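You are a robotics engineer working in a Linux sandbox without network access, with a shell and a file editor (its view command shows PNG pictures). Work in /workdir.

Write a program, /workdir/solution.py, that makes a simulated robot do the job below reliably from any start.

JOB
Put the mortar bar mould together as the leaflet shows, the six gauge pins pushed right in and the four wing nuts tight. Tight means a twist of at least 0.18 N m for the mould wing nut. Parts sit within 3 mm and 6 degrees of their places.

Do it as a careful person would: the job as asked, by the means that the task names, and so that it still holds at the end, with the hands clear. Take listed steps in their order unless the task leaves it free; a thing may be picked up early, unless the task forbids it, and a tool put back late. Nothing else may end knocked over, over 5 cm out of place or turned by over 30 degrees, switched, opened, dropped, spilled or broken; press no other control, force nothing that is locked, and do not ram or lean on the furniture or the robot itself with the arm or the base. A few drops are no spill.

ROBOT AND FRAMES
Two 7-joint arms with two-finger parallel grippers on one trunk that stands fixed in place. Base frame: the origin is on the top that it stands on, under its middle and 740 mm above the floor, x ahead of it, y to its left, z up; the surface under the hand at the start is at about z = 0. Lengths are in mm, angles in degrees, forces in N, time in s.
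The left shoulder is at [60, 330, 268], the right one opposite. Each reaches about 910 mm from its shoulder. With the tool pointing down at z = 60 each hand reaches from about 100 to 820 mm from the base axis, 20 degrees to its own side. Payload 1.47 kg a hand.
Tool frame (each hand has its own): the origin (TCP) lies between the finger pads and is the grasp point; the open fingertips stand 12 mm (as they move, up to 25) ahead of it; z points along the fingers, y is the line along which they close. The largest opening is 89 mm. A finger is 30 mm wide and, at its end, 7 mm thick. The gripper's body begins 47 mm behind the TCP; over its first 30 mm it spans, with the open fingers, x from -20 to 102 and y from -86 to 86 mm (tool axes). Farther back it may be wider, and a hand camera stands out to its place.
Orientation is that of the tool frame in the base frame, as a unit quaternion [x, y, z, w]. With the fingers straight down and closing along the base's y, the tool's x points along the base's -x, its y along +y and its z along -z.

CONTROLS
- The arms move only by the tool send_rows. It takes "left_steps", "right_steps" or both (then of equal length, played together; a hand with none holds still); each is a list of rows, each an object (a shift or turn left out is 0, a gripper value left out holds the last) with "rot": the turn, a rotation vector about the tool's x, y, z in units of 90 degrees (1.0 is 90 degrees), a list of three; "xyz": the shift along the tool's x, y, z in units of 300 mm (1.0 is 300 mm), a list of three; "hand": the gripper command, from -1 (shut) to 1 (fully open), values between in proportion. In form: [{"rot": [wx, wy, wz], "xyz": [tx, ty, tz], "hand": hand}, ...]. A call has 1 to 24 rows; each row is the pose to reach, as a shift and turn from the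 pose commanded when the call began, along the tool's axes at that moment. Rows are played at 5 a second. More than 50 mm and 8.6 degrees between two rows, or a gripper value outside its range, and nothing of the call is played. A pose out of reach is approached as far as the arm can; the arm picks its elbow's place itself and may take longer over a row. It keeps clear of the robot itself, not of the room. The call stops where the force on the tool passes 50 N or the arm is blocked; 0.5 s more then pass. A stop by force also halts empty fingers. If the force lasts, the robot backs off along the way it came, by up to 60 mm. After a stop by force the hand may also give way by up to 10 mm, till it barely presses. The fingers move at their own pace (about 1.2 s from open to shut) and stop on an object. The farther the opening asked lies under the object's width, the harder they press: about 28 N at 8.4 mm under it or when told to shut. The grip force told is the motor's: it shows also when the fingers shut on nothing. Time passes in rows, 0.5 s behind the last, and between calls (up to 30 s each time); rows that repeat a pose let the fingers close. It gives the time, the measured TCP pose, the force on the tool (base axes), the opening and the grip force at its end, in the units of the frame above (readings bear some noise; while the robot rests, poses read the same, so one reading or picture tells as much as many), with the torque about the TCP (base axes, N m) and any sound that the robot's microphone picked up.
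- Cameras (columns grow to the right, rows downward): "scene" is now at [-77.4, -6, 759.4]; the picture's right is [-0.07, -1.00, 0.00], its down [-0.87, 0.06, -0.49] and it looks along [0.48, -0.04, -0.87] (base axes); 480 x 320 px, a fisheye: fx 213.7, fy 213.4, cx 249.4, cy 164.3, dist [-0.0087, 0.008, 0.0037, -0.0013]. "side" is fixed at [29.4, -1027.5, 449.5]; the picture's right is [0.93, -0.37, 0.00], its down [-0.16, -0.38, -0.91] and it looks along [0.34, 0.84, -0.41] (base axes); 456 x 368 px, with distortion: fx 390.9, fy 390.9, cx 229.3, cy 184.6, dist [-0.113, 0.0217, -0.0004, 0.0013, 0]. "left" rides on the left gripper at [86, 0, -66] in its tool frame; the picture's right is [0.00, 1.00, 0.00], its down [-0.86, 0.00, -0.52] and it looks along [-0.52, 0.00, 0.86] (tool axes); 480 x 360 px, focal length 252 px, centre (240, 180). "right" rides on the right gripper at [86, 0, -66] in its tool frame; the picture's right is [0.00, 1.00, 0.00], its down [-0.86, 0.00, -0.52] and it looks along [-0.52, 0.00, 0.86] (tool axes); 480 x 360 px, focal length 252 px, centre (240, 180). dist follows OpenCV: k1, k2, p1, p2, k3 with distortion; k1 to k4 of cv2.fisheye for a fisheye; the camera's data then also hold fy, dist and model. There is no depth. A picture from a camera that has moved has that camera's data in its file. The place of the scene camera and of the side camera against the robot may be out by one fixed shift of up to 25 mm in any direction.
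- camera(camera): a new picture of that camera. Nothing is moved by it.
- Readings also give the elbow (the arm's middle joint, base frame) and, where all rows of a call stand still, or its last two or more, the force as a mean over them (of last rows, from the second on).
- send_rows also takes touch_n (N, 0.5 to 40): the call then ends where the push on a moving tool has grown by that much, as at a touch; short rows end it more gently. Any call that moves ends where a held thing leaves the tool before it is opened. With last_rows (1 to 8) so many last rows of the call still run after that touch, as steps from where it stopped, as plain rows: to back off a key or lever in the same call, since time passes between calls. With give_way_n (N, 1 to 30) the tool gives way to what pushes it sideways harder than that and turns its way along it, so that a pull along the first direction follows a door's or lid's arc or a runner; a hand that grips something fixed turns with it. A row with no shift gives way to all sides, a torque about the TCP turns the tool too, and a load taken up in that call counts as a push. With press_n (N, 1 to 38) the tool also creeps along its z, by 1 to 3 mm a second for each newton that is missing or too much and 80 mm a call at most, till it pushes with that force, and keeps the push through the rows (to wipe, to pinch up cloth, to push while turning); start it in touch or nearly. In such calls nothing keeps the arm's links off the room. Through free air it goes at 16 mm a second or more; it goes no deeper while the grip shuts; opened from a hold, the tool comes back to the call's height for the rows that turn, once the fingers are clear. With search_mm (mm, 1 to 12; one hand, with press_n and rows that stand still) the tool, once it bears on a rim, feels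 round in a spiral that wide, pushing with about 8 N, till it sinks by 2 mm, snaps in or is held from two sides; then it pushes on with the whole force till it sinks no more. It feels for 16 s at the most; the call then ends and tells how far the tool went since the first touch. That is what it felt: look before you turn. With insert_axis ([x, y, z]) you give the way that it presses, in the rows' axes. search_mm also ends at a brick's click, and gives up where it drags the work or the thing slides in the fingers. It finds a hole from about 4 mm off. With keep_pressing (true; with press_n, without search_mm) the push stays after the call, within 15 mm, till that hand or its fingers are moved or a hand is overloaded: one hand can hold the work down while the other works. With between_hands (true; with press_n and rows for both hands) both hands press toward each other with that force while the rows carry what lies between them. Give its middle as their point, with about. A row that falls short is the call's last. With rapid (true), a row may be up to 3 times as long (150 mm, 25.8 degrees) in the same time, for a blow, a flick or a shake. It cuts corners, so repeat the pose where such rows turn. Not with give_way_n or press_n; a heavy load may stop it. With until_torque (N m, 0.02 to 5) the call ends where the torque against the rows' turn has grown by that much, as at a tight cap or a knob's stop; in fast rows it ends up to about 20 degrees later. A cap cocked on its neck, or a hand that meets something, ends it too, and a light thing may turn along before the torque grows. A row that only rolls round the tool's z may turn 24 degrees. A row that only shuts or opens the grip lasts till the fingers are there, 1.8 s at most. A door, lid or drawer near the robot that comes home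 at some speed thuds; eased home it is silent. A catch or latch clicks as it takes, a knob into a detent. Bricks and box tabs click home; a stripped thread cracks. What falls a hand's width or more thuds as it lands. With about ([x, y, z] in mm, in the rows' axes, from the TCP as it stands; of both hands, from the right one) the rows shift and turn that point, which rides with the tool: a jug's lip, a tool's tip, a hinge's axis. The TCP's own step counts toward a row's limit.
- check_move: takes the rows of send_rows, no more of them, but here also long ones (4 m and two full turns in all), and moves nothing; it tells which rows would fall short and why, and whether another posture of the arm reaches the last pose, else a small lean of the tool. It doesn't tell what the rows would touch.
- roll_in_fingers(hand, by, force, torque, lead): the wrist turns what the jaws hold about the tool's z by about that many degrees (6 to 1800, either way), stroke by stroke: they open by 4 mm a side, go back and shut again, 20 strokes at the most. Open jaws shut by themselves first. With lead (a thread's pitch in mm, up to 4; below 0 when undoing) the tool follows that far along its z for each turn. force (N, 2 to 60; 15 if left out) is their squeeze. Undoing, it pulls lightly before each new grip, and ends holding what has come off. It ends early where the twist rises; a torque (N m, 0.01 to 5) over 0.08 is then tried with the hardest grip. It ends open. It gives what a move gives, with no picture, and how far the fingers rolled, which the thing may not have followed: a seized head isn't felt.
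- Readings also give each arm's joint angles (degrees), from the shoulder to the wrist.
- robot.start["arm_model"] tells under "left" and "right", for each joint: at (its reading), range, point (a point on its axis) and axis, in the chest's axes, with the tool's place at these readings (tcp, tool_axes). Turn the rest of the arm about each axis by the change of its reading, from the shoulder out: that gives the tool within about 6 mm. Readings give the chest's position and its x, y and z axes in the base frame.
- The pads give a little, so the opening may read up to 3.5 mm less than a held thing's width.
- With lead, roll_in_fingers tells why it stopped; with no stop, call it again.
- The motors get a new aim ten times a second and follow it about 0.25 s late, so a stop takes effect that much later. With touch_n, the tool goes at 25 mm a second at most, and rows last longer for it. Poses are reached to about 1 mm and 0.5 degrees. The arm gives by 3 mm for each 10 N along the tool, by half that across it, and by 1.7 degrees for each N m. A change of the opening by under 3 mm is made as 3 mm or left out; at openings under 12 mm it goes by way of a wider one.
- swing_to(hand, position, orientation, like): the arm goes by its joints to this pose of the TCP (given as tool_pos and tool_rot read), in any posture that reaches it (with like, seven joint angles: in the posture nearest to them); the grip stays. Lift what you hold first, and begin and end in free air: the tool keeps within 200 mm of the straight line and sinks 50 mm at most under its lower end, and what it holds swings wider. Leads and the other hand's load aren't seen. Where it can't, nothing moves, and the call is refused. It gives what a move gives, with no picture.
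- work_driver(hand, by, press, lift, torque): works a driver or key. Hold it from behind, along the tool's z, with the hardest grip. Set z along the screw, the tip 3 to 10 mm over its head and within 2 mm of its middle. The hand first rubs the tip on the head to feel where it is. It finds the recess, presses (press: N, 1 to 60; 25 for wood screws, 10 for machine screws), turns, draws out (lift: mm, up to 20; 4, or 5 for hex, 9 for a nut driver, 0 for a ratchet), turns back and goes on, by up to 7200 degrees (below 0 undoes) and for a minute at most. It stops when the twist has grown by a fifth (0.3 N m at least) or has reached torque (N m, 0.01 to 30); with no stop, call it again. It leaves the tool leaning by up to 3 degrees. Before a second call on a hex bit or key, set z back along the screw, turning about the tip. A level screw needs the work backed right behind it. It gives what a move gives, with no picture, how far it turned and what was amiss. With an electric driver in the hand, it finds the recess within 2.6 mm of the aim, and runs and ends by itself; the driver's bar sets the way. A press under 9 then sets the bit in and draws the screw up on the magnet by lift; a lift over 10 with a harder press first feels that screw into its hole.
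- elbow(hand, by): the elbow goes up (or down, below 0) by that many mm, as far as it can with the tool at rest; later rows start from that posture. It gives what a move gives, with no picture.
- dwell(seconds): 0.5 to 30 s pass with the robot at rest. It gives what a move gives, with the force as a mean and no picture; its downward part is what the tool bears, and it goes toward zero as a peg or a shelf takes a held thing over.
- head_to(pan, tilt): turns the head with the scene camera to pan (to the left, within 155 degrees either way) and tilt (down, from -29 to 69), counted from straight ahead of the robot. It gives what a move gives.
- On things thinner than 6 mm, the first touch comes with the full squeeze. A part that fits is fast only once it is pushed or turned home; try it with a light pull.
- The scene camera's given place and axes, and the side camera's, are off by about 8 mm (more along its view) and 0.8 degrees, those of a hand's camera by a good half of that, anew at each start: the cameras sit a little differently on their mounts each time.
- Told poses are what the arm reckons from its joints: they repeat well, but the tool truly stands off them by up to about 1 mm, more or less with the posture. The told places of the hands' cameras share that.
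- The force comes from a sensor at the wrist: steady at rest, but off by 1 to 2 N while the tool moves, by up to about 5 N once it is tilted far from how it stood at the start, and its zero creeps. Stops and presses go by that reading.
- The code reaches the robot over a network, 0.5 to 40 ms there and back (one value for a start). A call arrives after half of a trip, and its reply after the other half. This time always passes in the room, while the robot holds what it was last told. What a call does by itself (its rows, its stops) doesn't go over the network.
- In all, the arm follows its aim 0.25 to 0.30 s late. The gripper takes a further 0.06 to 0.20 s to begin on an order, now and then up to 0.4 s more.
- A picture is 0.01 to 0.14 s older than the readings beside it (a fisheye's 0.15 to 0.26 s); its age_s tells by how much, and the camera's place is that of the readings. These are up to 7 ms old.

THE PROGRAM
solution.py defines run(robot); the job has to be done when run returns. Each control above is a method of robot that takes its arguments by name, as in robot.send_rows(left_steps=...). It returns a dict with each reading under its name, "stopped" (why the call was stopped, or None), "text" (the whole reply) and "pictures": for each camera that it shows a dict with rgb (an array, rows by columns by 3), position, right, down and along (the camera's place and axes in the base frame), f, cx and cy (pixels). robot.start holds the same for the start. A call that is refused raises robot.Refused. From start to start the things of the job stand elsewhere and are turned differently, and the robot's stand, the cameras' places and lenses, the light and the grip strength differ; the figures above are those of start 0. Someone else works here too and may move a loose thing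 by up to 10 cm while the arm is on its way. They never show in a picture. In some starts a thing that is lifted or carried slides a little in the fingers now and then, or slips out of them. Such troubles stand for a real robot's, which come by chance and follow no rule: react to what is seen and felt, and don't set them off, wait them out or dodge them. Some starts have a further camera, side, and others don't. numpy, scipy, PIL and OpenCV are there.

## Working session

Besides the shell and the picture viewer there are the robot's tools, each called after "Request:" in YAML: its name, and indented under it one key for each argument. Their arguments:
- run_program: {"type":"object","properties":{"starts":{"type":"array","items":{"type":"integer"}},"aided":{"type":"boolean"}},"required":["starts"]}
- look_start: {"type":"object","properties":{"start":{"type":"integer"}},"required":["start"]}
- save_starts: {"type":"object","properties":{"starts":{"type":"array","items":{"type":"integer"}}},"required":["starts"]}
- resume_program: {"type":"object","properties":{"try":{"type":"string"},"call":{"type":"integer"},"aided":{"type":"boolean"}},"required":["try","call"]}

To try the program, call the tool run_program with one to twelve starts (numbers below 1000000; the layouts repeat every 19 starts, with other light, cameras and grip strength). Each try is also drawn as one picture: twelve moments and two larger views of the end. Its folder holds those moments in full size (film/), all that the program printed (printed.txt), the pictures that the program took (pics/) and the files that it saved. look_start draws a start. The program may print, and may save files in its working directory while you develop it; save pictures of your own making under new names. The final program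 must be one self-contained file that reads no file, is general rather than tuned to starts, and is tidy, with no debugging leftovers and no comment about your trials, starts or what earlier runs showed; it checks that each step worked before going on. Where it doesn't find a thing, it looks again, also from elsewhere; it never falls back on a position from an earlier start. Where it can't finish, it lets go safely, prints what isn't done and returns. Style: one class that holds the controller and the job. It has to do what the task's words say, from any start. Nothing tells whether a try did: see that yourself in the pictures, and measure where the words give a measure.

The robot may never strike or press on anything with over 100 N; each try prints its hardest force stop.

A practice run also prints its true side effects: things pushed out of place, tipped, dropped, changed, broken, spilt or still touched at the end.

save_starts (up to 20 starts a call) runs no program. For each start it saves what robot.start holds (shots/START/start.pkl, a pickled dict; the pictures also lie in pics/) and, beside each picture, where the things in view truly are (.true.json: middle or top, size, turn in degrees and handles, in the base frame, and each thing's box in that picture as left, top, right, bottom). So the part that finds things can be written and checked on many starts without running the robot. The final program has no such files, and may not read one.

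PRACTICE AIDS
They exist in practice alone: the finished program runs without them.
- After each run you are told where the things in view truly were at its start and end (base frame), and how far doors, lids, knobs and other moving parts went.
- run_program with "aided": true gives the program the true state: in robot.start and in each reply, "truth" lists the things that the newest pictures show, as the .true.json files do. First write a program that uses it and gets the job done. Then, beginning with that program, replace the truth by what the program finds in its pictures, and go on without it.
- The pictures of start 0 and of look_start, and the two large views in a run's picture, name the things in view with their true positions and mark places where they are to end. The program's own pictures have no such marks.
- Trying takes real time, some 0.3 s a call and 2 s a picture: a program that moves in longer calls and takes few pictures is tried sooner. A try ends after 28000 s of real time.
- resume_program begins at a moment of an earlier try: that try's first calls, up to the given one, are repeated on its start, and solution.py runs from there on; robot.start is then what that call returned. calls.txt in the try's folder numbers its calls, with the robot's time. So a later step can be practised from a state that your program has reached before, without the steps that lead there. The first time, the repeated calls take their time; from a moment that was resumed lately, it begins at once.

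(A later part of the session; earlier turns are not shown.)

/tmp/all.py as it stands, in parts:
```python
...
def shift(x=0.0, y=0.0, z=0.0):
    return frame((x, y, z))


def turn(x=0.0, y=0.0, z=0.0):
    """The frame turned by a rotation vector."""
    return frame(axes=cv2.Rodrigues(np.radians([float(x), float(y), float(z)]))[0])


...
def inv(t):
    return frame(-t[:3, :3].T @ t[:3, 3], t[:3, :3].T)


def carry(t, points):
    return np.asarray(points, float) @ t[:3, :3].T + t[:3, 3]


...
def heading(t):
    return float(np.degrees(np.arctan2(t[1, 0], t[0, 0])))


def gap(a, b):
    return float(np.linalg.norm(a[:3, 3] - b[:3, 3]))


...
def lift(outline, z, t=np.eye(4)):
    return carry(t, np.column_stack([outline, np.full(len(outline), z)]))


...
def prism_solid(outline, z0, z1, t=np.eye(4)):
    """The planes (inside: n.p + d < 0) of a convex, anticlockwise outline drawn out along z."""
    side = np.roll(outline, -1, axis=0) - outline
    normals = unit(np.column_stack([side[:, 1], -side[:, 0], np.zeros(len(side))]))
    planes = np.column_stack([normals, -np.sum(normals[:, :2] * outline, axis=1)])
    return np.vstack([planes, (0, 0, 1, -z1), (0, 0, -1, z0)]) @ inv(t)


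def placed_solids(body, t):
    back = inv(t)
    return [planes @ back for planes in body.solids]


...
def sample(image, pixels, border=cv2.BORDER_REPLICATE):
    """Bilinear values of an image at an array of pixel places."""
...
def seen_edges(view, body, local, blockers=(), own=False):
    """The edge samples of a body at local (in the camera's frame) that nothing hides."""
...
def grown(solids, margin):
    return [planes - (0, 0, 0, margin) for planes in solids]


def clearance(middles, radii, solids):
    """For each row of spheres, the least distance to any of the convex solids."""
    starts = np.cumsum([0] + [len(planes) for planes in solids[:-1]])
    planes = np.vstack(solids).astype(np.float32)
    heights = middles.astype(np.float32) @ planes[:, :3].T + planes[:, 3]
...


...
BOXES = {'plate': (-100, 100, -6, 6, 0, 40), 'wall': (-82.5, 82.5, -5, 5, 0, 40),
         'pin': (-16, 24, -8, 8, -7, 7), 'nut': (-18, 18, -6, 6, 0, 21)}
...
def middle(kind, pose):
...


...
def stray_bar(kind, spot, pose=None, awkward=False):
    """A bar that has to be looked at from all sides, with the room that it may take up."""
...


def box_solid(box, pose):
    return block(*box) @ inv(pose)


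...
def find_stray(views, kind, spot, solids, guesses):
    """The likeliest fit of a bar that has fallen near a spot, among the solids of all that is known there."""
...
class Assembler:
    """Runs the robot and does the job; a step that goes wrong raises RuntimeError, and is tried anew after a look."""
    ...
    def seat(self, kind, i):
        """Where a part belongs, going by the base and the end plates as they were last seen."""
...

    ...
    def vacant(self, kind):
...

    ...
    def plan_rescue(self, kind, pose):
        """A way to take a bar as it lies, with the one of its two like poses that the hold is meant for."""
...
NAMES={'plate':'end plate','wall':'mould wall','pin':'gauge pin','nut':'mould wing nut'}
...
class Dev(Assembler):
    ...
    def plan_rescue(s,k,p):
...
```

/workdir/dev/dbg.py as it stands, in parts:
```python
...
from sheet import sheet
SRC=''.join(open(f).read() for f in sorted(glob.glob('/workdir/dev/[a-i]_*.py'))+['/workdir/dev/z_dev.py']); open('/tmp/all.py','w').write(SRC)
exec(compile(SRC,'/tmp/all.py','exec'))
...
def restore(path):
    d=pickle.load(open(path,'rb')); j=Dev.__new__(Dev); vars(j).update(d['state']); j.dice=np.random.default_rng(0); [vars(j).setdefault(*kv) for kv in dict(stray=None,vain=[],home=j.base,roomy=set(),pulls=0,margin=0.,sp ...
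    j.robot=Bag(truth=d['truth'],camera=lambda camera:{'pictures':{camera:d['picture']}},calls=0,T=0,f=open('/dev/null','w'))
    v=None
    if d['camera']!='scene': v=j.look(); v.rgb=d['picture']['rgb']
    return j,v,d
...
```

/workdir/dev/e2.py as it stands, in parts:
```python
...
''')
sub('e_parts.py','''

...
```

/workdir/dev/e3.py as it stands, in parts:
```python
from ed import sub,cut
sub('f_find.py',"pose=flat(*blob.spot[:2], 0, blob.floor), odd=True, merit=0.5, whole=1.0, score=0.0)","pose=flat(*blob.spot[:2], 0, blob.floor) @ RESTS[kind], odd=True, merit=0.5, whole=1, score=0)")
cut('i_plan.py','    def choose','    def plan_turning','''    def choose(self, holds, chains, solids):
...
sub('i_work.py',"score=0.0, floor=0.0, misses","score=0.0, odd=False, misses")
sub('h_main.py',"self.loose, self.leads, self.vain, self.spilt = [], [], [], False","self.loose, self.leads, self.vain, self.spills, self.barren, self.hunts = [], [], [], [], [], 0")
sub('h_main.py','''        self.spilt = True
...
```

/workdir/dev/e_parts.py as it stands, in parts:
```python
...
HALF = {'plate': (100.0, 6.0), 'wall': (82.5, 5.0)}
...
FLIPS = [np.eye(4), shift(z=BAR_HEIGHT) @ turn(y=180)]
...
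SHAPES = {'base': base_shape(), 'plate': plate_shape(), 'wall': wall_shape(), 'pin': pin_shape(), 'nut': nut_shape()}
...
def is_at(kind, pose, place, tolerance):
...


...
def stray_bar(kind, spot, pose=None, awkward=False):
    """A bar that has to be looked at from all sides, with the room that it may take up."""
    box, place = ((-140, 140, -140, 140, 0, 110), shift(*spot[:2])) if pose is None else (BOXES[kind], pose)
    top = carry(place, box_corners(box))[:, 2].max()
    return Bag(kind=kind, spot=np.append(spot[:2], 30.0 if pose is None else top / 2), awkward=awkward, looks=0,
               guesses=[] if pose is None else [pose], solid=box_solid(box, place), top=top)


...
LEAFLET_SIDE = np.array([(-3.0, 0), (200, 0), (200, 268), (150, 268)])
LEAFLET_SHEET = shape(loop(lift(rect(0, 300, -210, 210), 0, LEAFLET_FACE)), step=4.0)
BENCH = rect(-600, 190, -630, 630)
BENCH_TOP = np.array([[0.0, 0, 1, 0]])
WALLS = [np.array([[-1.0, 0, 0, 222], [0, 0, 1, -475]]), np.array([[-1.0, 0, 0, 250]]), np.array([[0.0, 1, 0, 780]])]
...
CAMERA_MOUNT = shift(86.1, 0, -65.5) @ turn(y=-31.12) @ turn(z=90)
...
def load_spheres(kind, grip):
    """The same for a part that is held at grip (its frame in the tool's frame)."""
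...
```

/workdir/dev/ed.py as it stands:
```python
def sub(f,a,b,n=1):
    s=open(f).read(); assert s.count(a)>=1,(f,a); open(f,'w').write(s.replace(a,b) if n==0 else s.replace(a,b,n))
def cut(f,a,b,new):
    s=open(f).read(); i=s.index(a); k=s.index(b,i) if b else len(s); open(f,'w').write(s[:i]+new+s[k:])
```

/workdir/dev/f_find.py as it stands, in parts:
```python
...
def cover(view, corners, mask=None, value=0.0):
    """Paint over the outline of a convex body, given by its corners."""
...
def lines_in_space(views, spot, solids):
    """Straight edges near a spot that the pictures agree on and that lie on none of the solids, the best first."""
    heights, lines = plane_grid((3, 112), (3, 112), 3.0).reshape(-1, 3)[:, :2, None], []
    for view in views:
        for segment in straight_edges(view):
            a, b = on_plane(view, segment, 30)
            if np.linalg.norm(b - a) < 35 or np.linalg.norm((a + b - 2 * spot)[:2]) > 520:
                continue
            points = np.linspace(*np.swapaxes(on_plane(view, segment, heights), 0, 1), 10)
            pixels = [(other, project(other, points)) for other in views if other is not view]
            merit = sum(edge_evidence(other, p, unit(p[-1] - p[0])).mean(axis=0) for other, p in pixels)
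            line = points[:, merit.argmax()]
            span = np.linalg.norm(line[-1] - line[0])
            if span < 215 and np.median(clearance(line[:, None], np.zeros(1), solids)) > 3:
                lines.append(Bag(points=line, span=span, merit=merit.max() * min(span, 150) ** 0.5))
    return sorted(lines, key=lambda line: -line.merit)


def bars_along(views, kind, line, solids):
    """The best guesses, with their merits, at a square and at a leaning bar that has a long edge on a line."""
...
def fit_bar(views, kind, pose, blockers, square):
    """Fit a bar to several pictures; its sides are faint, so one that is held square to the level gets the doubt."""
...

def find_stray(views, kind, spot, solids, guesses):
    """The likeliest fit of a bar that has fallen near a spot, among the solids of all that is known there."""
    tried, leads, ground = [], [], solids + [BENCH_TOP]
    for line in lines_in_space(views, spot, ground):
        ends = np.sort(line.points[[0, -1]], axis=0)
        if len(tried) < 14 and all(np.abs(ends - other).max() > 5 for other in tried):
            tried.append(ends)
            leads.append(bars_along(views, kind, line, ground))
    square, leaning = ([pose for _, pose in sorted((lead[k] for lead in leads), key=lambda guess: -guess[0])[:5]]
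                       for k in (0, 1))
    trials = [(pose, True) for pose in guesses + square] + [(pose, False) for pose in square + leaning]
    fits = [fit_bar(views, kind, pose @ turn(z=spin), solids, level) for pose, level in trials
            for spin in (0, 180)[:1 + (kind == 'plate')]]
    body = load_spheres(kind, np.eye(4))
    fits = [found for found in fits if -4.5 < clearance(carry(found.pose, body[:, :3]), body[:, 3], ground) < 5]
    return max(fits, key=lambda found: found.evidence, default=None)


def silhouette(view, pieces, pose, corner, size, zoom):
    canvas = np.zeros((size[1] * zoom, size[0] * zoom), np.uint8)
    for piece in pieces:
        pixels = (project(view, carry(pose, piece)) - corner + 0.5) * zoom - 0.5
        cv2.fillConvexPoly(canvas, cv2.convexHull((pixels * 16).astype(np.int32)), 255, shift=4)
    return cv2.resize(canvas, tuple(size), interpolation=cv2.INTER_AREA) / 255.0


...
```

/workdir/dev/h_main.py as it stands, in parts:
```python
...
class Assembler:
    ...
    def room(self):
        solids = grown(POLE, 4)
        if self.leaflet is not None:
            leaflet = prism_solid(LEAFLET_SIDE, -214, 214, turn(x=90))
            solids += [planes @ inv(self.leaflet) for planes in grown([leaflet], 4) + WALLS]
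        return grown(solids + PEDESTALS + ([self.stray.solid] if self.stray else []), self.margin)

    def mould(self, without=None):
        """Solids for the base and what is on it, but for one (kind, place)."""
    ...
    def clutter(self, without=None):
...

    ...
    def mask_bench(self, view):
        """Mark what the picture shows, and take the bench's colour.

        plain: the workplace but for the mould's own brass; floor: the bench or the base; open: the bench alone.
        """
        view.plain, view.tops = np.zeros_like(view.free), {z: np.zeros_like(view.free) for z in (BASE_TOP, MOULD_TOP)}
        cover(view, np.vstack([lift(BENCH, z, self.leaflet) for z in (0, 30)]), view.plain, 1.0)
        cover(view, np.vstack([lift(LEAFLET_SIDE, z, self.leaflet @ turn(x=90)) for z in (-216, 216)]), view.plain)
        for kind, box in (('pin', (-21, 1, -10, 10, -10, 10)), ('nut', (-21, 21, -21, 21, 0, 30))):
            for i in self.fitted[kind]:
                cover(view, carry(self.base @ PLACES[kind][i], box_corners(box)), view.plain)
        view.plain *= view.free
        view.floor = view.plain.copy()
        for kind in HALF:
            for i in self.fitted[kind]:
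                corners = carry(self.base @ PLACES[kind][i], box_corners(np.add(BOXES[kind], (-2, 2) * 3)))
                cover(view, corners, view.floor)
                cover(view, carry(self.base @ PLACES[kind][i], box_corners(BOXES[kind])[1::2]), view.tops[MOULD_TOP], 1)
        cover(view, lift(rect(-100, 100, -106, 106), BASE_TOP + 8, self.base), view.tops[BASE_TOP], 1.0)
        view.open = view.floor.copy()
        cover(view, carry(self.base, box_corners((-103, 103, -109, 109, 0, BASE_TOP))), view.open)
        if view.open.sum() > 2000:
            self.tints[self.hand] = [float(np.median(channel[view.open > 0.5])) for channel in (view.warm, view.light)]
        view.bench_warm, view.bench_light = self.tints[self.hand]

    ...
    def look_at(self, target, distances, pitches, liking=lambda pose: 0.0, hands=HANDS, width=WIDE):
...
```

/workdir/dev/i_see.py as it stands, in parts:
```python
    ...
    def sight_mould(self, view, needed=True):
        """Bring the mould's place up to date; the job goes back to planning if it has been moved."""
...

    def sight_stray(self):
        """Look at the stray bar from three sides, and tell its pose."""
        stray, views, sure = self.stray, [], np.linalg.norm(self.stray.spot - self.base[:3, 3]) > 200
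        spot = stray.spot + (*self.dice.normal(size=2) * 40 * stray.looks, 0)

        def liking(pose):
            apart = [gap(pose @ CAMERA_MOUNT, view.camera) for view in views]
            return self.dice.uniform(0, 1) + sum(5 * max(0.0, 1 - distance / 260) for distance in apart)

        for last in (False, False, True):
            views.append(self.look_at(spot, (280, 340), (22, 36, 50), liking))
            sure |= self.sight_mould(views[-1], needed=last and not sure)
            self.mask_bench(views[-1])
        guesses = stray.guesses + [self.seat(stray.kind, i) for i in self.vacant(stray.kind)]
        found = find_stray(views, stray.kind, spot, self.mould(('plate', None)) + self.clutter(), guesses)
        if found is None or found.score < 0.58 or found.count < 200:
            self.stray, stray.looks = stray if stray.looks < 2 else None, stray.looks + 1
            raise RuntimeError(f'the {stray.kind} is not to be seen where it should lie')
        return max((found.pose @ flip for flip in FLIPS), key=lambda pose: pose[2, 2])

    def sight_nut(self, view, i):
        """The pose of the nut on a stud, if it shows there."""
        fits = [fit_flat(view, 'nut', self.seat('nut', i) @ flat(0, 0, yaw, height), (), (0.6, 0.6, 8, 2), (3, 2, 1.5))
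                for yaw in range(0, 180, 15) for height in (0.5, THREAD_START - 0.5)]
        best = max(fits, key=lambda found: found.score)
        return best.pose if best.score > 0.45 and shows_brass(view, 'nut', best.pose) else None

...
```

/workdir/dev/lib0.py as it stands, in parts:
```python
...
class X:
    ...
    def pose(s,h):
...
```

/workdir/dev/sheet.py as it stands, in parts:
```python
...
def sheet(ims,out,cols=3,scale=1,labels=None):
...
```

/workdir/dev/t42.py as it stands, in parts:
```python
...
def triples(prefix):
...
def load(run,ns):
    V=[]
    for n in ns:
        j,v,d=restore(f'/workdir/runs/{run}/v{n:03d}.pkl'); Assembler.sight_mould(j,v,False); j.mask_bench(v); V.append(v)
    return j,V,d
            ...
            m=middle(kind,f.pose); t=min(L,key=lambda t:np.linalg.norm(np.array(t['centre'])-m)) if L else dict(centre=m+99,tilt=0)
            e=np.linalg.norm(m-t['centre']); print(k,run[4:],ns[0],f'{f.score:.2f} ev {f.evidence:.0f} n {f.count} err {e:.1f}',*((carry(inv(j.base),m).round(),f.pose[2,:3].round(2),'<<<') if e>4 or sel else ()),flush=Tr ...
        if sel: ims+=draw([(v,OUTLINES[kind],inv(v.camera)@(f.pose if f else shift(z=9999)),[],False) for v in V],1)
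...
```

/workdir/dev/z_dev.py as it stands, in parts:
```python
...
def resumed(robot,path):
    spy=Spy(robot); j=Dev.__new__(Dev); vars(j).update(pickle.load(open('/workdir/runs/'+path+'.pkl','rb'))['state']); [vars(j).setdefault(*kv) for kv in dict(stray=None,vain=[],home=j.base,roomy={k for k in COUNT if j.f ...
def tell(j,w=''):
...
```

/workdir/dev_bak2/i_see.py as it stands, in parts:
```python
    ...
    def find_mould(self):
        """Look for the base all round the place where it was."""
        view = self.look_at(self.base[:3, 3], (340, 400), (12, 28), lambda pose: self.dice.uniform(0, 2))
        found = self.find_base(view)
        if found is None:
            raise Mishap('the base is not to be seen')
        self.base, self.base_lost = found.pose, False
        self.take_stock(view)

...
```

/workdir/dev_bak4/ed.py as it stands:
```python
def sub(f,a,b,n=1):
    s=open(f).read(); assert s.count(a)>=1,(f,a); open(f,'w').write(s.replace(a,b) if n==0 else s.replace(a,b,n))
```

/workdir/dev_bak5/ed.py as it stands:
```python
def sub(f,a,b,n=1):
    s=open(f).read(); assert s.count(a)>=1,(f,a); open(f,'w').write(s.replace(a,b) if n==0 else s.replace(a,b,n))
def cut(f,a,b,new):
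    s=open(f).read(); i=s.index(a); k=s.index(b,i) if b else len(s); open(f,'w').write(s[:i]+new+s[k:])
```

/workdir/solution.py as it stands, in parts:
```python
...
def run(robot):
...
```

```bash
cd /workdir/dev; cp -r /workdir/dev /workdir/dev_bak6 2>/dev/null; cat > /tmp/e.py <<'E'
from ed import sub,cut
cut('i_see.py',"    def sight_stray(self):","    def sight_nut(",'''    def known_bodies(self):
        """The base and the bars whose places are known, each as (shape, pose)."""
        plates = [(SHAPES['plate'], self.base @ self.plates[i]) for i in self.fitted['plate']]
        walls = [(SHAPES['wall'], self.seat('wall', i)) for i in self.fitted['wall']]
        others = [(SHAPES[part.kind], part.pose) for part in self.loose if part.kind in HALF]
        return [(SHAPES['base'], self.base)] + plates + walls + others

    def mask_known(self, view):
        """Paint over the edges that are accounted for, so that they can't lend support to anything else."""
        bodies = [(body, inv(view.camera) @ pose) for body, pose in self.known_bodies()]
        solids = [placed_solids(*body) for body in bodies]
        for k, body in enumerate(bodies):
            edges = seen_edges(view, *body, sum(solids[:k] + solids[k + 1:], []), own=True)
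            strokes = edges.pixels[:, None] + edges.along[:, None] * np.array([[-2], [2]])
            cv2.polylines(view.free, list((strokes * 8).astype(np.int32)), False, 0.0, 2, shift=3)

    def fit_stray(self, views, spot):
        kind = self.stray.kind
        solids = self.mould(('plate', None)) + self.clutter() + [LEAFLET_BODY @ inv(self.leaflet)]
        return find_stray(views, kind, spot, solids, self.stray.guesses + [self.seat(kind, i) for i in self.vacant(kind)])

    def sight_stray(self):
        """Look at the stray bar from three sides, and tell its pose."""
        stray, views, sure = self.stray, [], np.linalg.norm(self.stray.spot - self.base[:3, 3]) > 200
        spot = stray.spot + (*self.dice.normal(size=2) * 40 * stray.looks, 0)

        def liking(pose):
            apart = [gap(pose @ CAMERA_MOUNT, view.camera) for view in views]
            return self.dice.uniform(0, 1) + sum(5 * max(0.0, 1 - distance / 260) for distance in apart)

        for last in (False, False, True):
            views.append(self.look_at(spot, (280, 340), (22, 36, 50), liking))
            sure |= self.sight_mould(views[-1], needed=last and not sure)
            self.mask_bench(views[-1])
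            self.mask_known(views[-1])
        found = self.fit_stray(views, spot)
        if found is None or found.score < 0.58 or found.count < 200:
            self.stray, stray.looks = stray if stray.looks < 2 else None, stray.looks + 1
            raise RuntimeError(f'the {stray.kind} is not to be seen where it should lie')
        return max((found.pose @ flip for flip in FLIPS), key=lambda pose: pose[2, 2])

''')
sub('e_parts.py',"LEAFLET_SHEET =","LEAFLET_BODY = prism_solid(LEAFLET_SIDE, -214, 214, turn(x=90))\nLEAFLET_SHEET =")
sub('h_main.py',"""            leaflet = prism_solid(LEAFLET_SIDE, -214, 214, turn(x=90))
            solids += [planes @ inv(self.leaflet) for planes in grown([leaflet], 4) + WALLS]""","""            solids += [planes @ inv(self.leaflet) for planes in grown([LEAFLET_BODY], 4) + WALLS]""")
sub('t42.py',"j.mask_bench(v); V","j.mask_bench(v); j.mask_known(v); V")
E
PYTHONPATH=. python3 /tmp/e.py; cat t39.py | head -20; time python3 t42.py 050 > /tmp/o42.txt; awk '{printf "%s; ", $0} NR%2==0 {print ""}' /tmp/o42.txt
```

```text
from dbg import *
def cases(runs=('046',)):
    out=[]
    for f in sorted(sum((glob.glob(f'/workdir/runs/{r}*/trace.txt') for r in runs),[])):
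        mode=None
        for l in open(f):
            if '# DROP' in l: mode=l.split()[3]
            if '# VIEWS' in l:
                w=l.split(); out.append(Bag(run=f[14:-10],kind=w[2],n=int(w[3]),spot=np.array(list(map(float,w[4:7]))),mode=mode))
    return out
if __name__=='__main__':
    ims=[]
    for k,c in enumerate(cases()):
        j,v,d=restore(f'/workdir/runs/{c.run}/v{c.n:03d}.pkl')
        L=[t for t in d['truth'] if t['name']==NAMES[c.kind] and all(np.linalg.norm(np.array(t['centre'])-middle(c.kind,j.seat(c.kind,i)))>4 for i in j.fitted[c.kind])]
        t=min(L,key=lambda t:np.linalg.norm(np.array(t['centre'])-c.spot)) if L else None
        print(k,c.run,c.kind,c.mode,t and carry(inv(j.base),t['centre']).round(),t and (round(wrap(t['yaw']-heading(j.base),180)),t['tilt']))
        im=v.rgb.copy(); cv2.putText(im,str(k),(5,25),0,1,(255,0,0),2); ims.append(im)
    print(t)
    sheet(ims[:15],'/workdir/pics/s.png',5,.8); sheet(ims[15:],'/workdir/pics/s2.png',5,.8)
0 start69 23 0.86 ev 585 n 1085 err 2.1; 1 start69 32 0.80 ev 534 n 1117 err 2.2; 
2 start69 61 0.74 ev 109 n 324 err 193.8 [-234.  -22.   37.] [-0.    0.83 -0.56] <<<; 3 start69 64 0.51 ev 109 n 166 err 267.1 [-243.  158.   52.] [-0.21  0.   -0.98] <<<; 
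4 start69 67 0.28 ev 74 n 139 err 151.0 [-99.  -9.  37.] [-0.04 -0.    1.  ] <<<; 5 start69 70 0.00 ev 90 n 0 err 252.2 [-0. 75. 32.] [0. 0. 1.] <<<; 
6 start69 101 0.74 ev 220 n 386 err 2.6; 7 start69 134 0.34 ev 78 n 226 err 15.0 [ -1. -66.  44.] [ 0. -0.  1.] <<<; 
8 start69 137 0.23 ev 40 n 285 err 30.2 [ 9. 35. 60.] [-0.  1.  0.] <<<; 9 start69 140 0.10 ev 21 n 227 err 34.7 [ -1. -99.  57.] [0.03 1.   0.  ] <<<; 
10 start69 157 0.18 ev -25 n 117 err 16.5 [  0. -88.  44.] [0.03 0.65 0.76] <<<; 11 start69 160 0.02 ev 8 n 214 err 50.0 [  0. -25.  32.] [0. 0. 1.] <<<; 
12 start69 163 0.16 ev 13 n 328 err 39.1 [-13.  57.  66.] [ 0.08 -1.   -0.  ] <<<; 13 start69 174 0.86 ev 295 n 450 err 1.5; 
14 start76 22 0.87 ev 559 n 1006 err 0.7; 15 start76 61 0.91 ev 309 n 426 err 1.8; 
16 start76 79 0.73 ev 271 n 545 err 2.1; 17 start76 84 0.92 ev 347 n 498 err 1.2; 
18 start76 102 0.68 ev 212 n 431 err 2.8; 19 start76 107 0.05 ev 88 n 7 err 32.3 [-2.  1. 54.] [ 0.07 -1.    0.  ] <<<; 
20 start76 110 0.40 ev 88 n 561 err 0.8; 21 start76 113 0.54 ev 172 n 576 err 2.5; 
22 start79 19 0.86 ev 435 n 755 err 1.0; 23 start79 45 0.83 ev 310 n 507 err 2.0; 
24 start79 50 0.86 ev 285 n 420 err 2.5; 25 start79 68 0.95 ev 259 n 305 err 2.4; 
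26 start79 73 0.84 ev 272 n 410 err 3.0; 27 start79 91 0.83 ev 278 n 434 err 1.4; 
28 start80 18 0.74 ev 330 n 712 err 0.8; 29 start80 44 0.90 ev 233 n 285 err 3.0; 
30 start80 47 0.99 ev 219 n 218 err 3.6; 31 start80 54 0.72 ev 208 n 373 err 1.0; 
32 start80 74 0.73 ev 227 n 417 err 1.7; 33 start81 21 0.83 ev 508 n 978 err 2.3; 
34 start81 50 0.93 ev 297 n 387 err 1.7; 36 start81 80 0.94 ev 325 n 437 err 2.3; 
40 start81 92 0.95 ev 350 n 474 err 2.3; 44 start81 104 0.96 ev 333 n 431 err 2.1; 
48 start81 116 0.90 ev 348 n 517 err 2.6; 52 start81 128 0.90 ev 347 n 518 err 2.5; 
56 start81 140 0.95 ev 364 n 494 err 2.0; 60 start81 152 0.85 ev 330 n 532 err 2.4; 
64 start81 164 0.86 ev 331 n 519 err 1.8; 68 start81 176 0.95 ev 369 n 505 err 2.3; 
72 start81 188 0.95 ev 332 n 441 err 2.2; 74 start82 30 0.97 ev 524 n 761 err 0.9; 
75 start82 37 0.84 ev 292 n 455 err 0.4; 76 start82 42 0.94 ev 328 n 440 err 1.8; 
77 start82 69 0.98 ev 299 n 359 err 0.7; 78 start82 87 0.86 ev 223 n 290 err 1.3; 
79 start82 92 0.86 ev 329 n 521 err 1.8; 
real	2m55.717s
user	2m55.711s
sys	0m0.352s
```

```bash
cd /workdir/dev; python3 t42.py 050 2 19 20; grep -n "DROP" -A14 /workdir/runs/050_start69/trace.txt | sed -n 32,46p | cut -c1-190
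```

```text
2 start69 61 0.74 ev 109 n 324 err 193.8 [-234.  -22.   37.] [-0.    0.83 -0.56] <<<
19 start76 107 0.05 ev 88 n 7 err 32.3 [-2.  1. 54.] [ 0.07 -1.    0.  ] <<<
20 start76 110 0.40 ev 88 n 561 err 0.8 [232.  65.  82.] [-1.   -0.02  0.01] <<<
--
565:   # DROP wall line [437 t=798.0 real=1024]
566-   # MISHAP RuntimeError('dropped') ['fit_next', 'deliver', 'lower_bar']
567-438 send_rows right 1 {} t 799.1 [295.0, 156.9, 113.0] F [0.7, 0.0, 1.1] T [-0.05, 0.1, 0.04] w 51.6 0.2 q [59, 18, 2, 115, 16, 43, 99]   
568-439 send_rows right 9 {'touch_n': 20} t 802.2 [294.8, 156.8, 152.3] F [0.8, -0.2, 0.8] T [-0.01, 0.13, 0.03] w 51.6 0.0 q [58, 15, 2, 113, 15, 48, 101]   
569-440 send_rows right 1 {} t 803.9 [294.7, 156.8, 152.2] F [0.7, -0.1, 0.8] T [-0.03, 0.11, 0.03] w 87.6 0.0 q [58, 15, 2, 113, 15, 48, 101]   
570-441 swing_to right 0 {} t 805.6 [247.8, 128.2, 277.4] F [0.3, -0.2, 1.0] T [-0.01, 0.13, 0.04] w 87.6 0.1 q [70, -8, 3, 123, -19, 50, 53]   
571-442 send_rows right 1 {} t 806.3 [247.9, 128.5, 277.3] F [0.4, 0.0, 0.8] T [-0.03, 0.13, 0.03] w 87.6 0.0 q [70, -8, 3, 123, -19, 50, 53]   
572-443 camera right v101 ['sight_stray', 'sight_stray', 'look_at']
573-   # mould 0.79 1058 [-0.27  0.92  0.1  -0.21 -0.22 -0.25 -0.01  0.04 -0.28  0.04] err[ -0.8  -0.3 -33.2] yaw0.0 tilt0
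574-444 swing_to right 0 {} t 811.0 [364.0, 38.3, 169.8] F [0.8, 0.0, 1.0] T [-0.11, 0.04, 0.1] w 87.6 0.1 q [31, 8, 0, 128, 60, 62, -127]   
575-445 send_rows right 1 {} t 811.7 [363.8, 38.3, 169.8] F [0.7, 0.0, 1.2] T [-0.14, 0.02, 0.1] w 87.6 0.1 q [31, 8, 0, 128, 60, 62, -127]   
576-446 camera right v102 ['sight_stray', 'sight_stray', 'look_at']
577-   # mould 0.77 1151 [-1.01 -0.68 -0.04 -0.83 -0.27 -0.41  0.02  0.06 -0.25  0.01] err[  0.3  -0.6 -33.8] yaw-0.0 tilt0
578-447 swing_to right 0 {} t 813.7 [459.0, -50.9, 436.3] F [1.2, -0.3, 1.0] T [-0.05, 0.16, 0.09] w 87.6 0.2 q [56, 4, -37, 82, 30, 97, -108]   ('DEV', [-5, 0, 5, 0, 0, 0, 0])
```

View /workdir/pics/s.png

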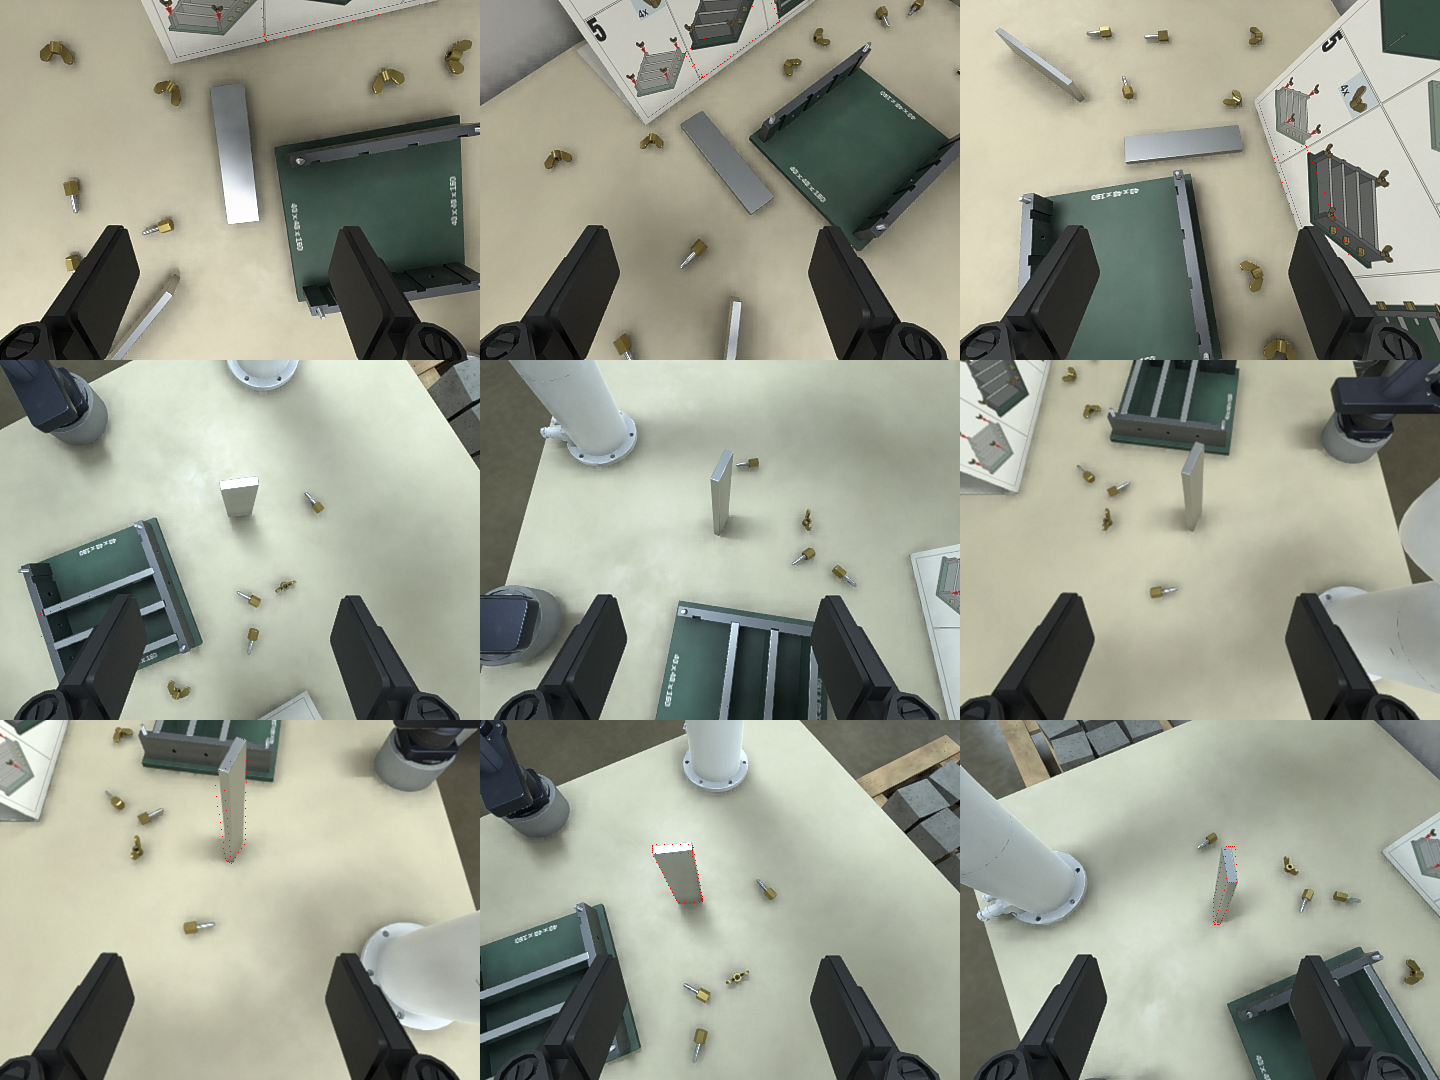

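```bash
cd /workdir/dev; cat > /tmp/e.py <<'E'
from ed import sub,cut
sub('i_see.py','''        bodies = [(body, inv(view.camera) @ pose) for body, pose in self.known_bodies()]
''','''        cover(view, carry(self.leaflet, LEAFLET_CORNERS))
        bodies = [(body, inv(view.camera) @ pose) for body, pose in self.known_bodies()]
''')
sub('e_parts.py',"LEAFLET_SHEET =","LEAFLET_CORNERS = np.vstack([lift(LEAFLET_SIDE, z, turn(x=90)) for z in (-216, 216)])\nLEAFLET_SHEET =")
sub('h_main.py',"cover(view, np.vstack([lift(LEAFLET_SIDE, z, self.leaflet @ turn(x=90)) for z in (-216, 216)]), view.plain)","cover(view, carry(self.leaflet, LEAFLET_CORNERS), view.plain)")
sub('f_find.py','''            if np.linalg.norm(b - a) < 35 or np.linalg.norm((a + b - 2 * spot)[:2]) > 520:
                continue
''','''            shown = sample(view.free, np.linspace(*segment, 9)).mean() > 0.4
            if not shown or np.linalg.norm(b - a) < 35 or np.linalg.norm((a + b - 2 * spot)[:2]) > 520:
                continue
''')
cut('f_find.py',"def find_stray(","def silhouette(",'''def find_stray(views, kind, spot, solids, seats, last):
    """The pose of a bar that has fallen near a spot, among the solids of all that is known there.

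    Where it was seen or set down last, if anywhere, less has to show of it.
    """
    tried, leads, ground = [], [], solids + [BENCH_TOP]
    for line in lines_in_space(views, spot, ground):
        ends = np.sort(line.points[[0, -1]], axis=0)
        if len(tried) < 14 and all(np.abs(ends - other).max() > 5 for other in tried):
            tried.append(ends)
            leads.append(bars_along(views, kind, line, ground))
    square, leaning = ([pose for _, pose in sorted((lead[k] for lead in leads), key=lambda guess: -guess[0])[:5]]
                       for k in (0, 1))
    trials = [(pose, True) for pose in last + seats + square] + [(pose, False) for pose in square + leaning]
    fits, body = [], load_spheres(kind, np.eye(4))
    for (pose, level), spin in itertools.product(trials, (0, 180)[:1 + (kind == 'plate')]):
        found = fit_bar(views, kind, pose @ turn(z=spin), solids, level)
        least = 0.3 if any(is_at(kind, found.pose, place, 8) for place in last) else 0.58
        space = clearance(carry(found.pose, body[:, :3]), body[:, 3], ground)
        if found.score > least and found.count > 150 and -4.5 < space < 5:
            found.pose = shift(z=np.clip(-space, 0, 2.5)) @ found.pose
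            fits.append(found)
    return max(fits, key=lambda found: found.evidence, default=None)


''')
sub('i_see.py','''        return find_stray(views, kind, spot, solids, self.stray.guesses + [self.seat(kind, i) for i in self.vacant(kind)])
''','''        return find_stray(views, kind, spot, solids, [self.seat(kind, i) for i in self.vacant(kind)], self.stray.last)
''')
sub('i_see.py',"if found is None or found.score < 0.58 or found.count < 200:","if found is None:")
sub('e_parts.py',"guesses=[] if pose","last=[] if pose")
sub('dbg.py',"    j.robot=Bag(","    if j.stray and not hasattr(j.stray,'last'): j.stray.last=j.stray.guesses\n    j.robot=Bag(")
sub('z_dev.py',"j.robot=spy; spy.job=j; j.dice","j.stray and vars(j.stray).setdefault('last',getattr(j.stray,'guesses',[])); j.robot=spy; spy.job=j; j.dice")
sub('t42.py',"f'{f.score:.2f} ev {f.evidence:.0f} n {f.count} err {e:.1f}'","f'{f.score:.2f} n{f.count} e{e:.1f} z{m[2]-t[\"centre\"][2]:.1f}'")
sub('t42.py',"print(k,run[4:],ns[0],f'","print(k,f'")
E
PYTHONPATH=. python3 /tmp/e.py; time python3 t42.py 050 > /tmp/o42.txt; awk '{printf "%s; ", $0} NR%4==0 {print ""}' /tmp/o42.txt; cat t41.py
```

```text
0 0.86 n1085 e0.8 z-0.4; 1 0.80 n1117 e0.8 z-0.3; 2 start69 61 none; 3 start69 64 none; 
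4 start69 67 none; 5 start69 70 none; 6 0.74 n386 e2.2 z-0.2; 7 start69 134 none; 
8 start69 137 none; 9 start69 140 none; 10 start69 157 none; 11 start69 160 none; 
12 start69 163 none; 13 0.86 n450 e1.0 z-0.9; 14 0.87 n1006 e0.6 z-0.0; 15 0.91 n426 e1.4 z-0.7; 
16 0.73 n545 e1.5 z0.2; 17 0.92 n498 e0.6 z-0.5; 18 0.68 n431 e1.7 z-0.2; 19 0.37 n478 e1.9 z-0.5; 
20 0.76 n555 e1.0 z-0.4; 21 0.62 n535 e1.4 z-0.4; 22 0.86 n755 e0.5 z-0.0; 23 0.83 n507 e2.0 z-1.7; 
24 0.86 n420 e0.7 z-0.4; 25 0.95 n305 e0.5 z0.1; 26 0.84 n410 e1.0 z-0.4; 27 0.86 n435 e1.0 z-0.8; 
28 0.74 n712 e0.8 z0.4; 29 0.90 n285 e5.4 z5.4 [  0. -26.  38.] [ 0.05 -0.    1.  ] <<<; 30 0.99 n218 e2.9 z0.4; 31 0.71 n373 e0.9 z-0.5; 
32 0.73 n418 e1.0 z0.9; 33 0.83 n978 e0.8 z-0.2; 34 0.94 n387 e1.7 z-1.6; 36 0.94 n437 e0.5 z0.2; 
40 0.95 n474 e0.7 z0.3; 44 0.96 n431 e0.6 z0.3; 48 0.90 n517 e1.0 z0.2; 52 0.90 n518 e1.1 z0.3; 
56 0.95 n494 e0.7 z0.4; 60 0.85 n532 e0.6 z0.2; 64 0.87 n521 e0.5 z0.2; 68 0.95 n505 e0.8 z0.2; 
72 0.95 n441 e0.6 z0.1; 74 0.97 n761 e0.3 z0.0; 75 0.84 n455 e0.4 z-0.2; 76 0.94 n440 e0.8 z-0.5; 
77 0.98 n359 e1.9 z1.9; 78 0.86 n290 e0.2 z-0.0; 79 0.86 n521 e0.6 z-0.5; from t39 import *
sel=list(map(int,sys.argv[1:]))
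for k,c in enumerate(cases()):
    if sel and k not in sel: continue
    V=[]
    for n in range(c.n,c.n+3):
        j,v,d=restore(f'/workdir/runs/{c.run}/v{n:03d}.pkl'); j.mask_bench(v); V.append(v)
    Assembler.sight_mould(j,v,False)
    T=time.time()
    f=find_stray(V,c.kind,c.spot,j.mould(('plate',None))+j.clutter(),[j.seat(c.kind,i) for i in j.vacant(c.kind)])
    pose=max((f.pose@F for F in FLIPS),key=lambda p:p[2,2])
    j.stray=stray_bar(c.kind,middle(c.kind,pose),pose,True)
    try:
        r=Assembler.plan_rescue(j,c.kind,pose); o=r.hold; out=[r.hand,'edges' if o.width==40 else 'faces',o.pitch,o.opening,carry(inv(o.grip),(o.pad[0],0,o.pad[1])).round(),round(r.cost,1)]
        j.hand=r.hand; j.stray=None; j.note_load(loose_part(c.kind,o.pose),o); j.load.grip=o.grip
        if o.width==40:
            out+=[(lambda s:s and (round(s.cost,1),s.pose[:2,3].round()))(j.plan_relay('upended '+c.kind,F)) for F in FLIPS]
    except RuntimeError as m: out=[m]
    print(k,c.kind,f'{f.score:.2f}',pose[2,:3].round(2),*out,f'{time.time()-T:.0f}s',flush=True)
real	2m49.733s
user	2m49.842s
sys	0m0.308s
```

```bash
cd /workdir/dev; cat > /tmp/e.py <<'E'
from ed import sub,cut
sub('f_find.py','''            found.pose = shift(z=np.clip(-space, 0, 2.5)) @ found.pose
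''','''            sunk = -clearance(carry(found.pose, body[:, :3]), body[:, 3], [solids[0], BENCH_TOP])
            found.pose = shift(z=max(sunk, 0)) @ found.pose
''')
E
PYTHONPATH=. python3 /tmp/e.py; cat > /tmp/t.py <<'E'
from t42 import *
T=triples('050')
j,V,d=load(*T[29]); f=j.fit_stray(V,j.stray.spot); print(carry(inv(j.base),middle('wall',f.pose)),f.pose[2,:3],[(carry(inv(j.base),t['centre']).round(1),t['tilt']) for t in d['truth'] if t['name']==NAMES['wall']])
j,V,d=load(*T[2]); s=j.stray
print(s.kind,s.spot,[(t['centre'],t['tilt']) for t in d['truth'] if t['name']==NAMES['wall']])
print([(p.kind,p.spot.round().tolist()) for p in j.loose if np.linalg.norm(p.spot-(495,197,0))<120])
solids = j.mould(('plate', None)) + j.clutter() + [LEAFLET_BODY @ inv(j.leaflet)]
for l in lines_in_space(V,s.spot,solids+[BENCH_TOP])[:8]:
    r=bars_along(V,'wall',l,solids+[BENCH_TOP]); print(l.points[[0,-1]].round().tolist(),round(l.merit,1),[(round(m,2),middle('wall',p).round().tolist()) for m,p in r])
    f=fit_bar(V,'wall',r[0][1],solids,True); b=load_spheres('wall',np.eye(4)); print('    ',f.score,f.count,middle('wall',f.pose),clearance(carry(f.pose,b[:,:3]),b[:,3],solids+[BENCH_TOP]))
E
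PYTHONPATH=. python3 /tmp/t.py
```

```text
Traceback (most recent call last):
  File "/tmp/t.py", line 1, in <module>
    from t42 import *
  File "/workdir/dev/t42.py", line 2, in <module>
    from dbg import *
  File "/workdir/dev/dbg.py", line 3, in <module>
    from sheet import sheet
  File "/workdir/dev/sheet.py", line 1, in <module>
    import sys,pickle,numpy as np,cv2
ModuleNotFoundError: No module named 'cv2'
```

```bash
cd /workdir/dev; cp /tmp/t.py t43.py; python3 t43.py
```

```text
[  0.04 -25.67  35.49] [ 0.05 -0.    1.  ] [(array([ -0.9, -74.8,  32.4]), 0), (array([ 285. , -260.5,   20.4]), 0), (array([-254.9,  214.1,   20.4]), 0), (array([ -0.1, -24.8,  32.4]), 0)]
wall [504.05 176.12  30.  ] [([494.0, 454.0, 20.0], 0), ([495.0, 197.0, 5.0], 90), ([-61.0, 171.0, 20.0], 0), ([82.0, -130.0, 20.0], 0)]
[('nut', [526.0, 154.0, 10.0])]
[[528.0, 123.0, 12.0], [429.0, 250.0, 6.0]] 18.6 [(np.float64(1.35), [499.0, 192.0, 4.0]), (np.float64(1.32), [499.0, 193.0, 8.0])]
     0.9310121609514476 465 [494.95 196.95   3.94] -9.114066123962402
[[331.0, 323.0, 6.0], [432.0, 203.0, 6.0]] 18.5 [(np.float64(0.67), [390.0, 260.0, 26.0]), (np.float64(0.76), [393.0, 262.0, 25.0])]
     0.14019376425002905 410 [392.04 257.86  27.87] 2.33062744140625
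[[463.0, 272.0, 9.0], [561.0, 144.0, 6.0]] 17.0 [(np.float64(1.46), [499.0, 193.0, 2.0]), (np.float64(1.17), [500.0, 193.0, 16.0])]
     0.9304795732002414 465 [494.96 196.93   3.93] -8.376556396484375
[[429.0, 253.0, 6.0], [523.0, 129.0, 12.0]] 16.2 [(np.float64(1.51), [498.0, 195.0, 4.0]), (np.float64(1.41), [499.0, 195.0, 8.0])]
     0.933095289050582 465 [494.94 196.96   3.94] -9.13380241394043
[[463.0, 273.0, 6.0], [558.0, 147.0, 12.0]] 16.1 [(np.float64(1.48), [498.0, 193.0, 4.0]), (np.float64(1.49), [497.0, 193.0, 8.0])]
     0.9351507223543621 465 [494.95 196.96   3.94] -8.374481201171875
[[431.0, 249.0, 6.0], [478.0, 188.0, 6.0]] 16.0 [(np.float64(1.58), [499.0, 194.0, 1.0]), (np.float64(1.49), [499.0, 195.0, 5.0])]
     0.9350010183835725 465 [494.96 196.95   3.89] -8.962998151779175
[[558.0, 146.0, 3.0], [462.0, 273.0, 12.0]] 15.7 [(np.float64(0.66), [518.0, 207.0, 27.0]), (np.float64(1.23), [499.0, 193.0, 16.0])]
     0.30268453357354036 507 [517.93 206.38  29.95] 3.7894287109375
[[517.0, 201.0, 3.0], [464.0, 271.0, 9.0]] 15.3 [(np.float64(1.49), [498.0, 193.0, 8.0]), (np.float64(1.37), [499.0, 193.0, 12.0])]
     0.9153324844643594 465 [494.93 196.9    4.08] -8.3720703125
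```

```bash
cd /workdir/dev; cat > /tmp/e.py <<'E'
from ed import sub,cut
cut('i_see.py',"    def fit_stray(","    def sight_stray(",'''    def fit_stray(self, views, spot):
        kind, solids = self.stray.kind, self.mould(('plate', None)) + [LEAFLET_BODY @ inv(self.leaflet)]
        solids += [box_solid(BOXES[part.kind], part.pose) for part in self.loose if part.kind in HALF]
        return find_stray(views, kind, spot, solids, [self.seat(kind, i) for i in self.vacant(kind)], self.stray.last)

''')
sub('i_see.py','''        return max((found.pose @ flip for flip in FLIPS), key=lambda pose: pose[2, 2])
''','''        body = load_spheres(stray.kind, found.pose)
        struck = [part for part, solid in zip(self.loose, self.clutter())
                  if clearance(body[:, :3], body[:, 3], [solid]) < -4]
        self.loose = [part for part in self.loose if all(part is not other for other in struck)]
        self.leads += [part.spot for part in struck]
        return max((found.pose @ flip for flip in FLIPS), key=lambda pose: pose[2, 2])
''')
E
PYTHONPATH=. python3 /tmp/e.py; python3 t42.py 050 2 3 4 5; cat > t43.py <<'E'
from t42 import *
T=triples('050')
for k in map(int,sys.argv[1:]):
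    j,V,d=load(*T[k]); kind=j.stray.kind; f=j.fit_stray(V,j.stray.spot)
    pose=max((f.pose@F for F in FLIPS),key=lambda p:p[2,2])
    j.stray=stray_bar(kind,middle(kind,pose),pose,True)
    try:
        r=Assembler.plan_rescue(j,kind,pose); o=r.hold; out=[r.hand,'edges' if o.width==40 else 'faces',o.pitch,o.opening,carry(inv(o.grip),(o.pad[0],0,o.pad[1])).round(),round(r.cost,1)]
    except RuntimeError as m: out=[m]
    print(k,kind,middle(kind,pose).round(),pose[2,:3].round(2),*out)
    if k==34:
        print([(p.kind,carry(inv(pose),p.spot).round().tolist()) for p in j.loose if np.linalg.norm(p.spot-middle(kind,pose))<140], carry(inv(j.base),middle(kind,pose)), heading(inv(j.base)@pose))
        sheet([v.rgb for v in V],'/workdir/pics/s.png',3,1)
E
python3 t43.py 2 34 36 40
```

```text
2 0.94 n478 e0.3 z0.3 [ -98. -156.    5.] [ 0.  1. -0.] <<<
3 0.91 n558 e0.8 z0.6 [ -99. -156.    6.] [ 0.01 -1.    0.  ] <<<
4 0.90 n495 e0.6 z0.6 [ -98. -156.    6.] [0.01 1.   0.  ] <<<
5 0.87 n394 e1.0 z0.6 [ -97. -157.    6.] [-0.01 -1.   -0.  ] <<<
2 wall [495. 197.   5.] [-0.  1.  0.] left edges 30 58 [ 0.  0. 20.] 16.0
34 wall [336. 205.  52.] [-0.27  0.    0.96] right faces 0 34 [ 0.  0. 26.] 1.2
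[] [ 12.39 -51.79  52.7 ] -179.26566516903335
36 wall [354. 397.   5.] [0. 1. 0.] the fallen wall cannot be got at
40 wall [355. 397.   6.] [0.01 1.   0.  ] the fallen wall cannot be got at
```

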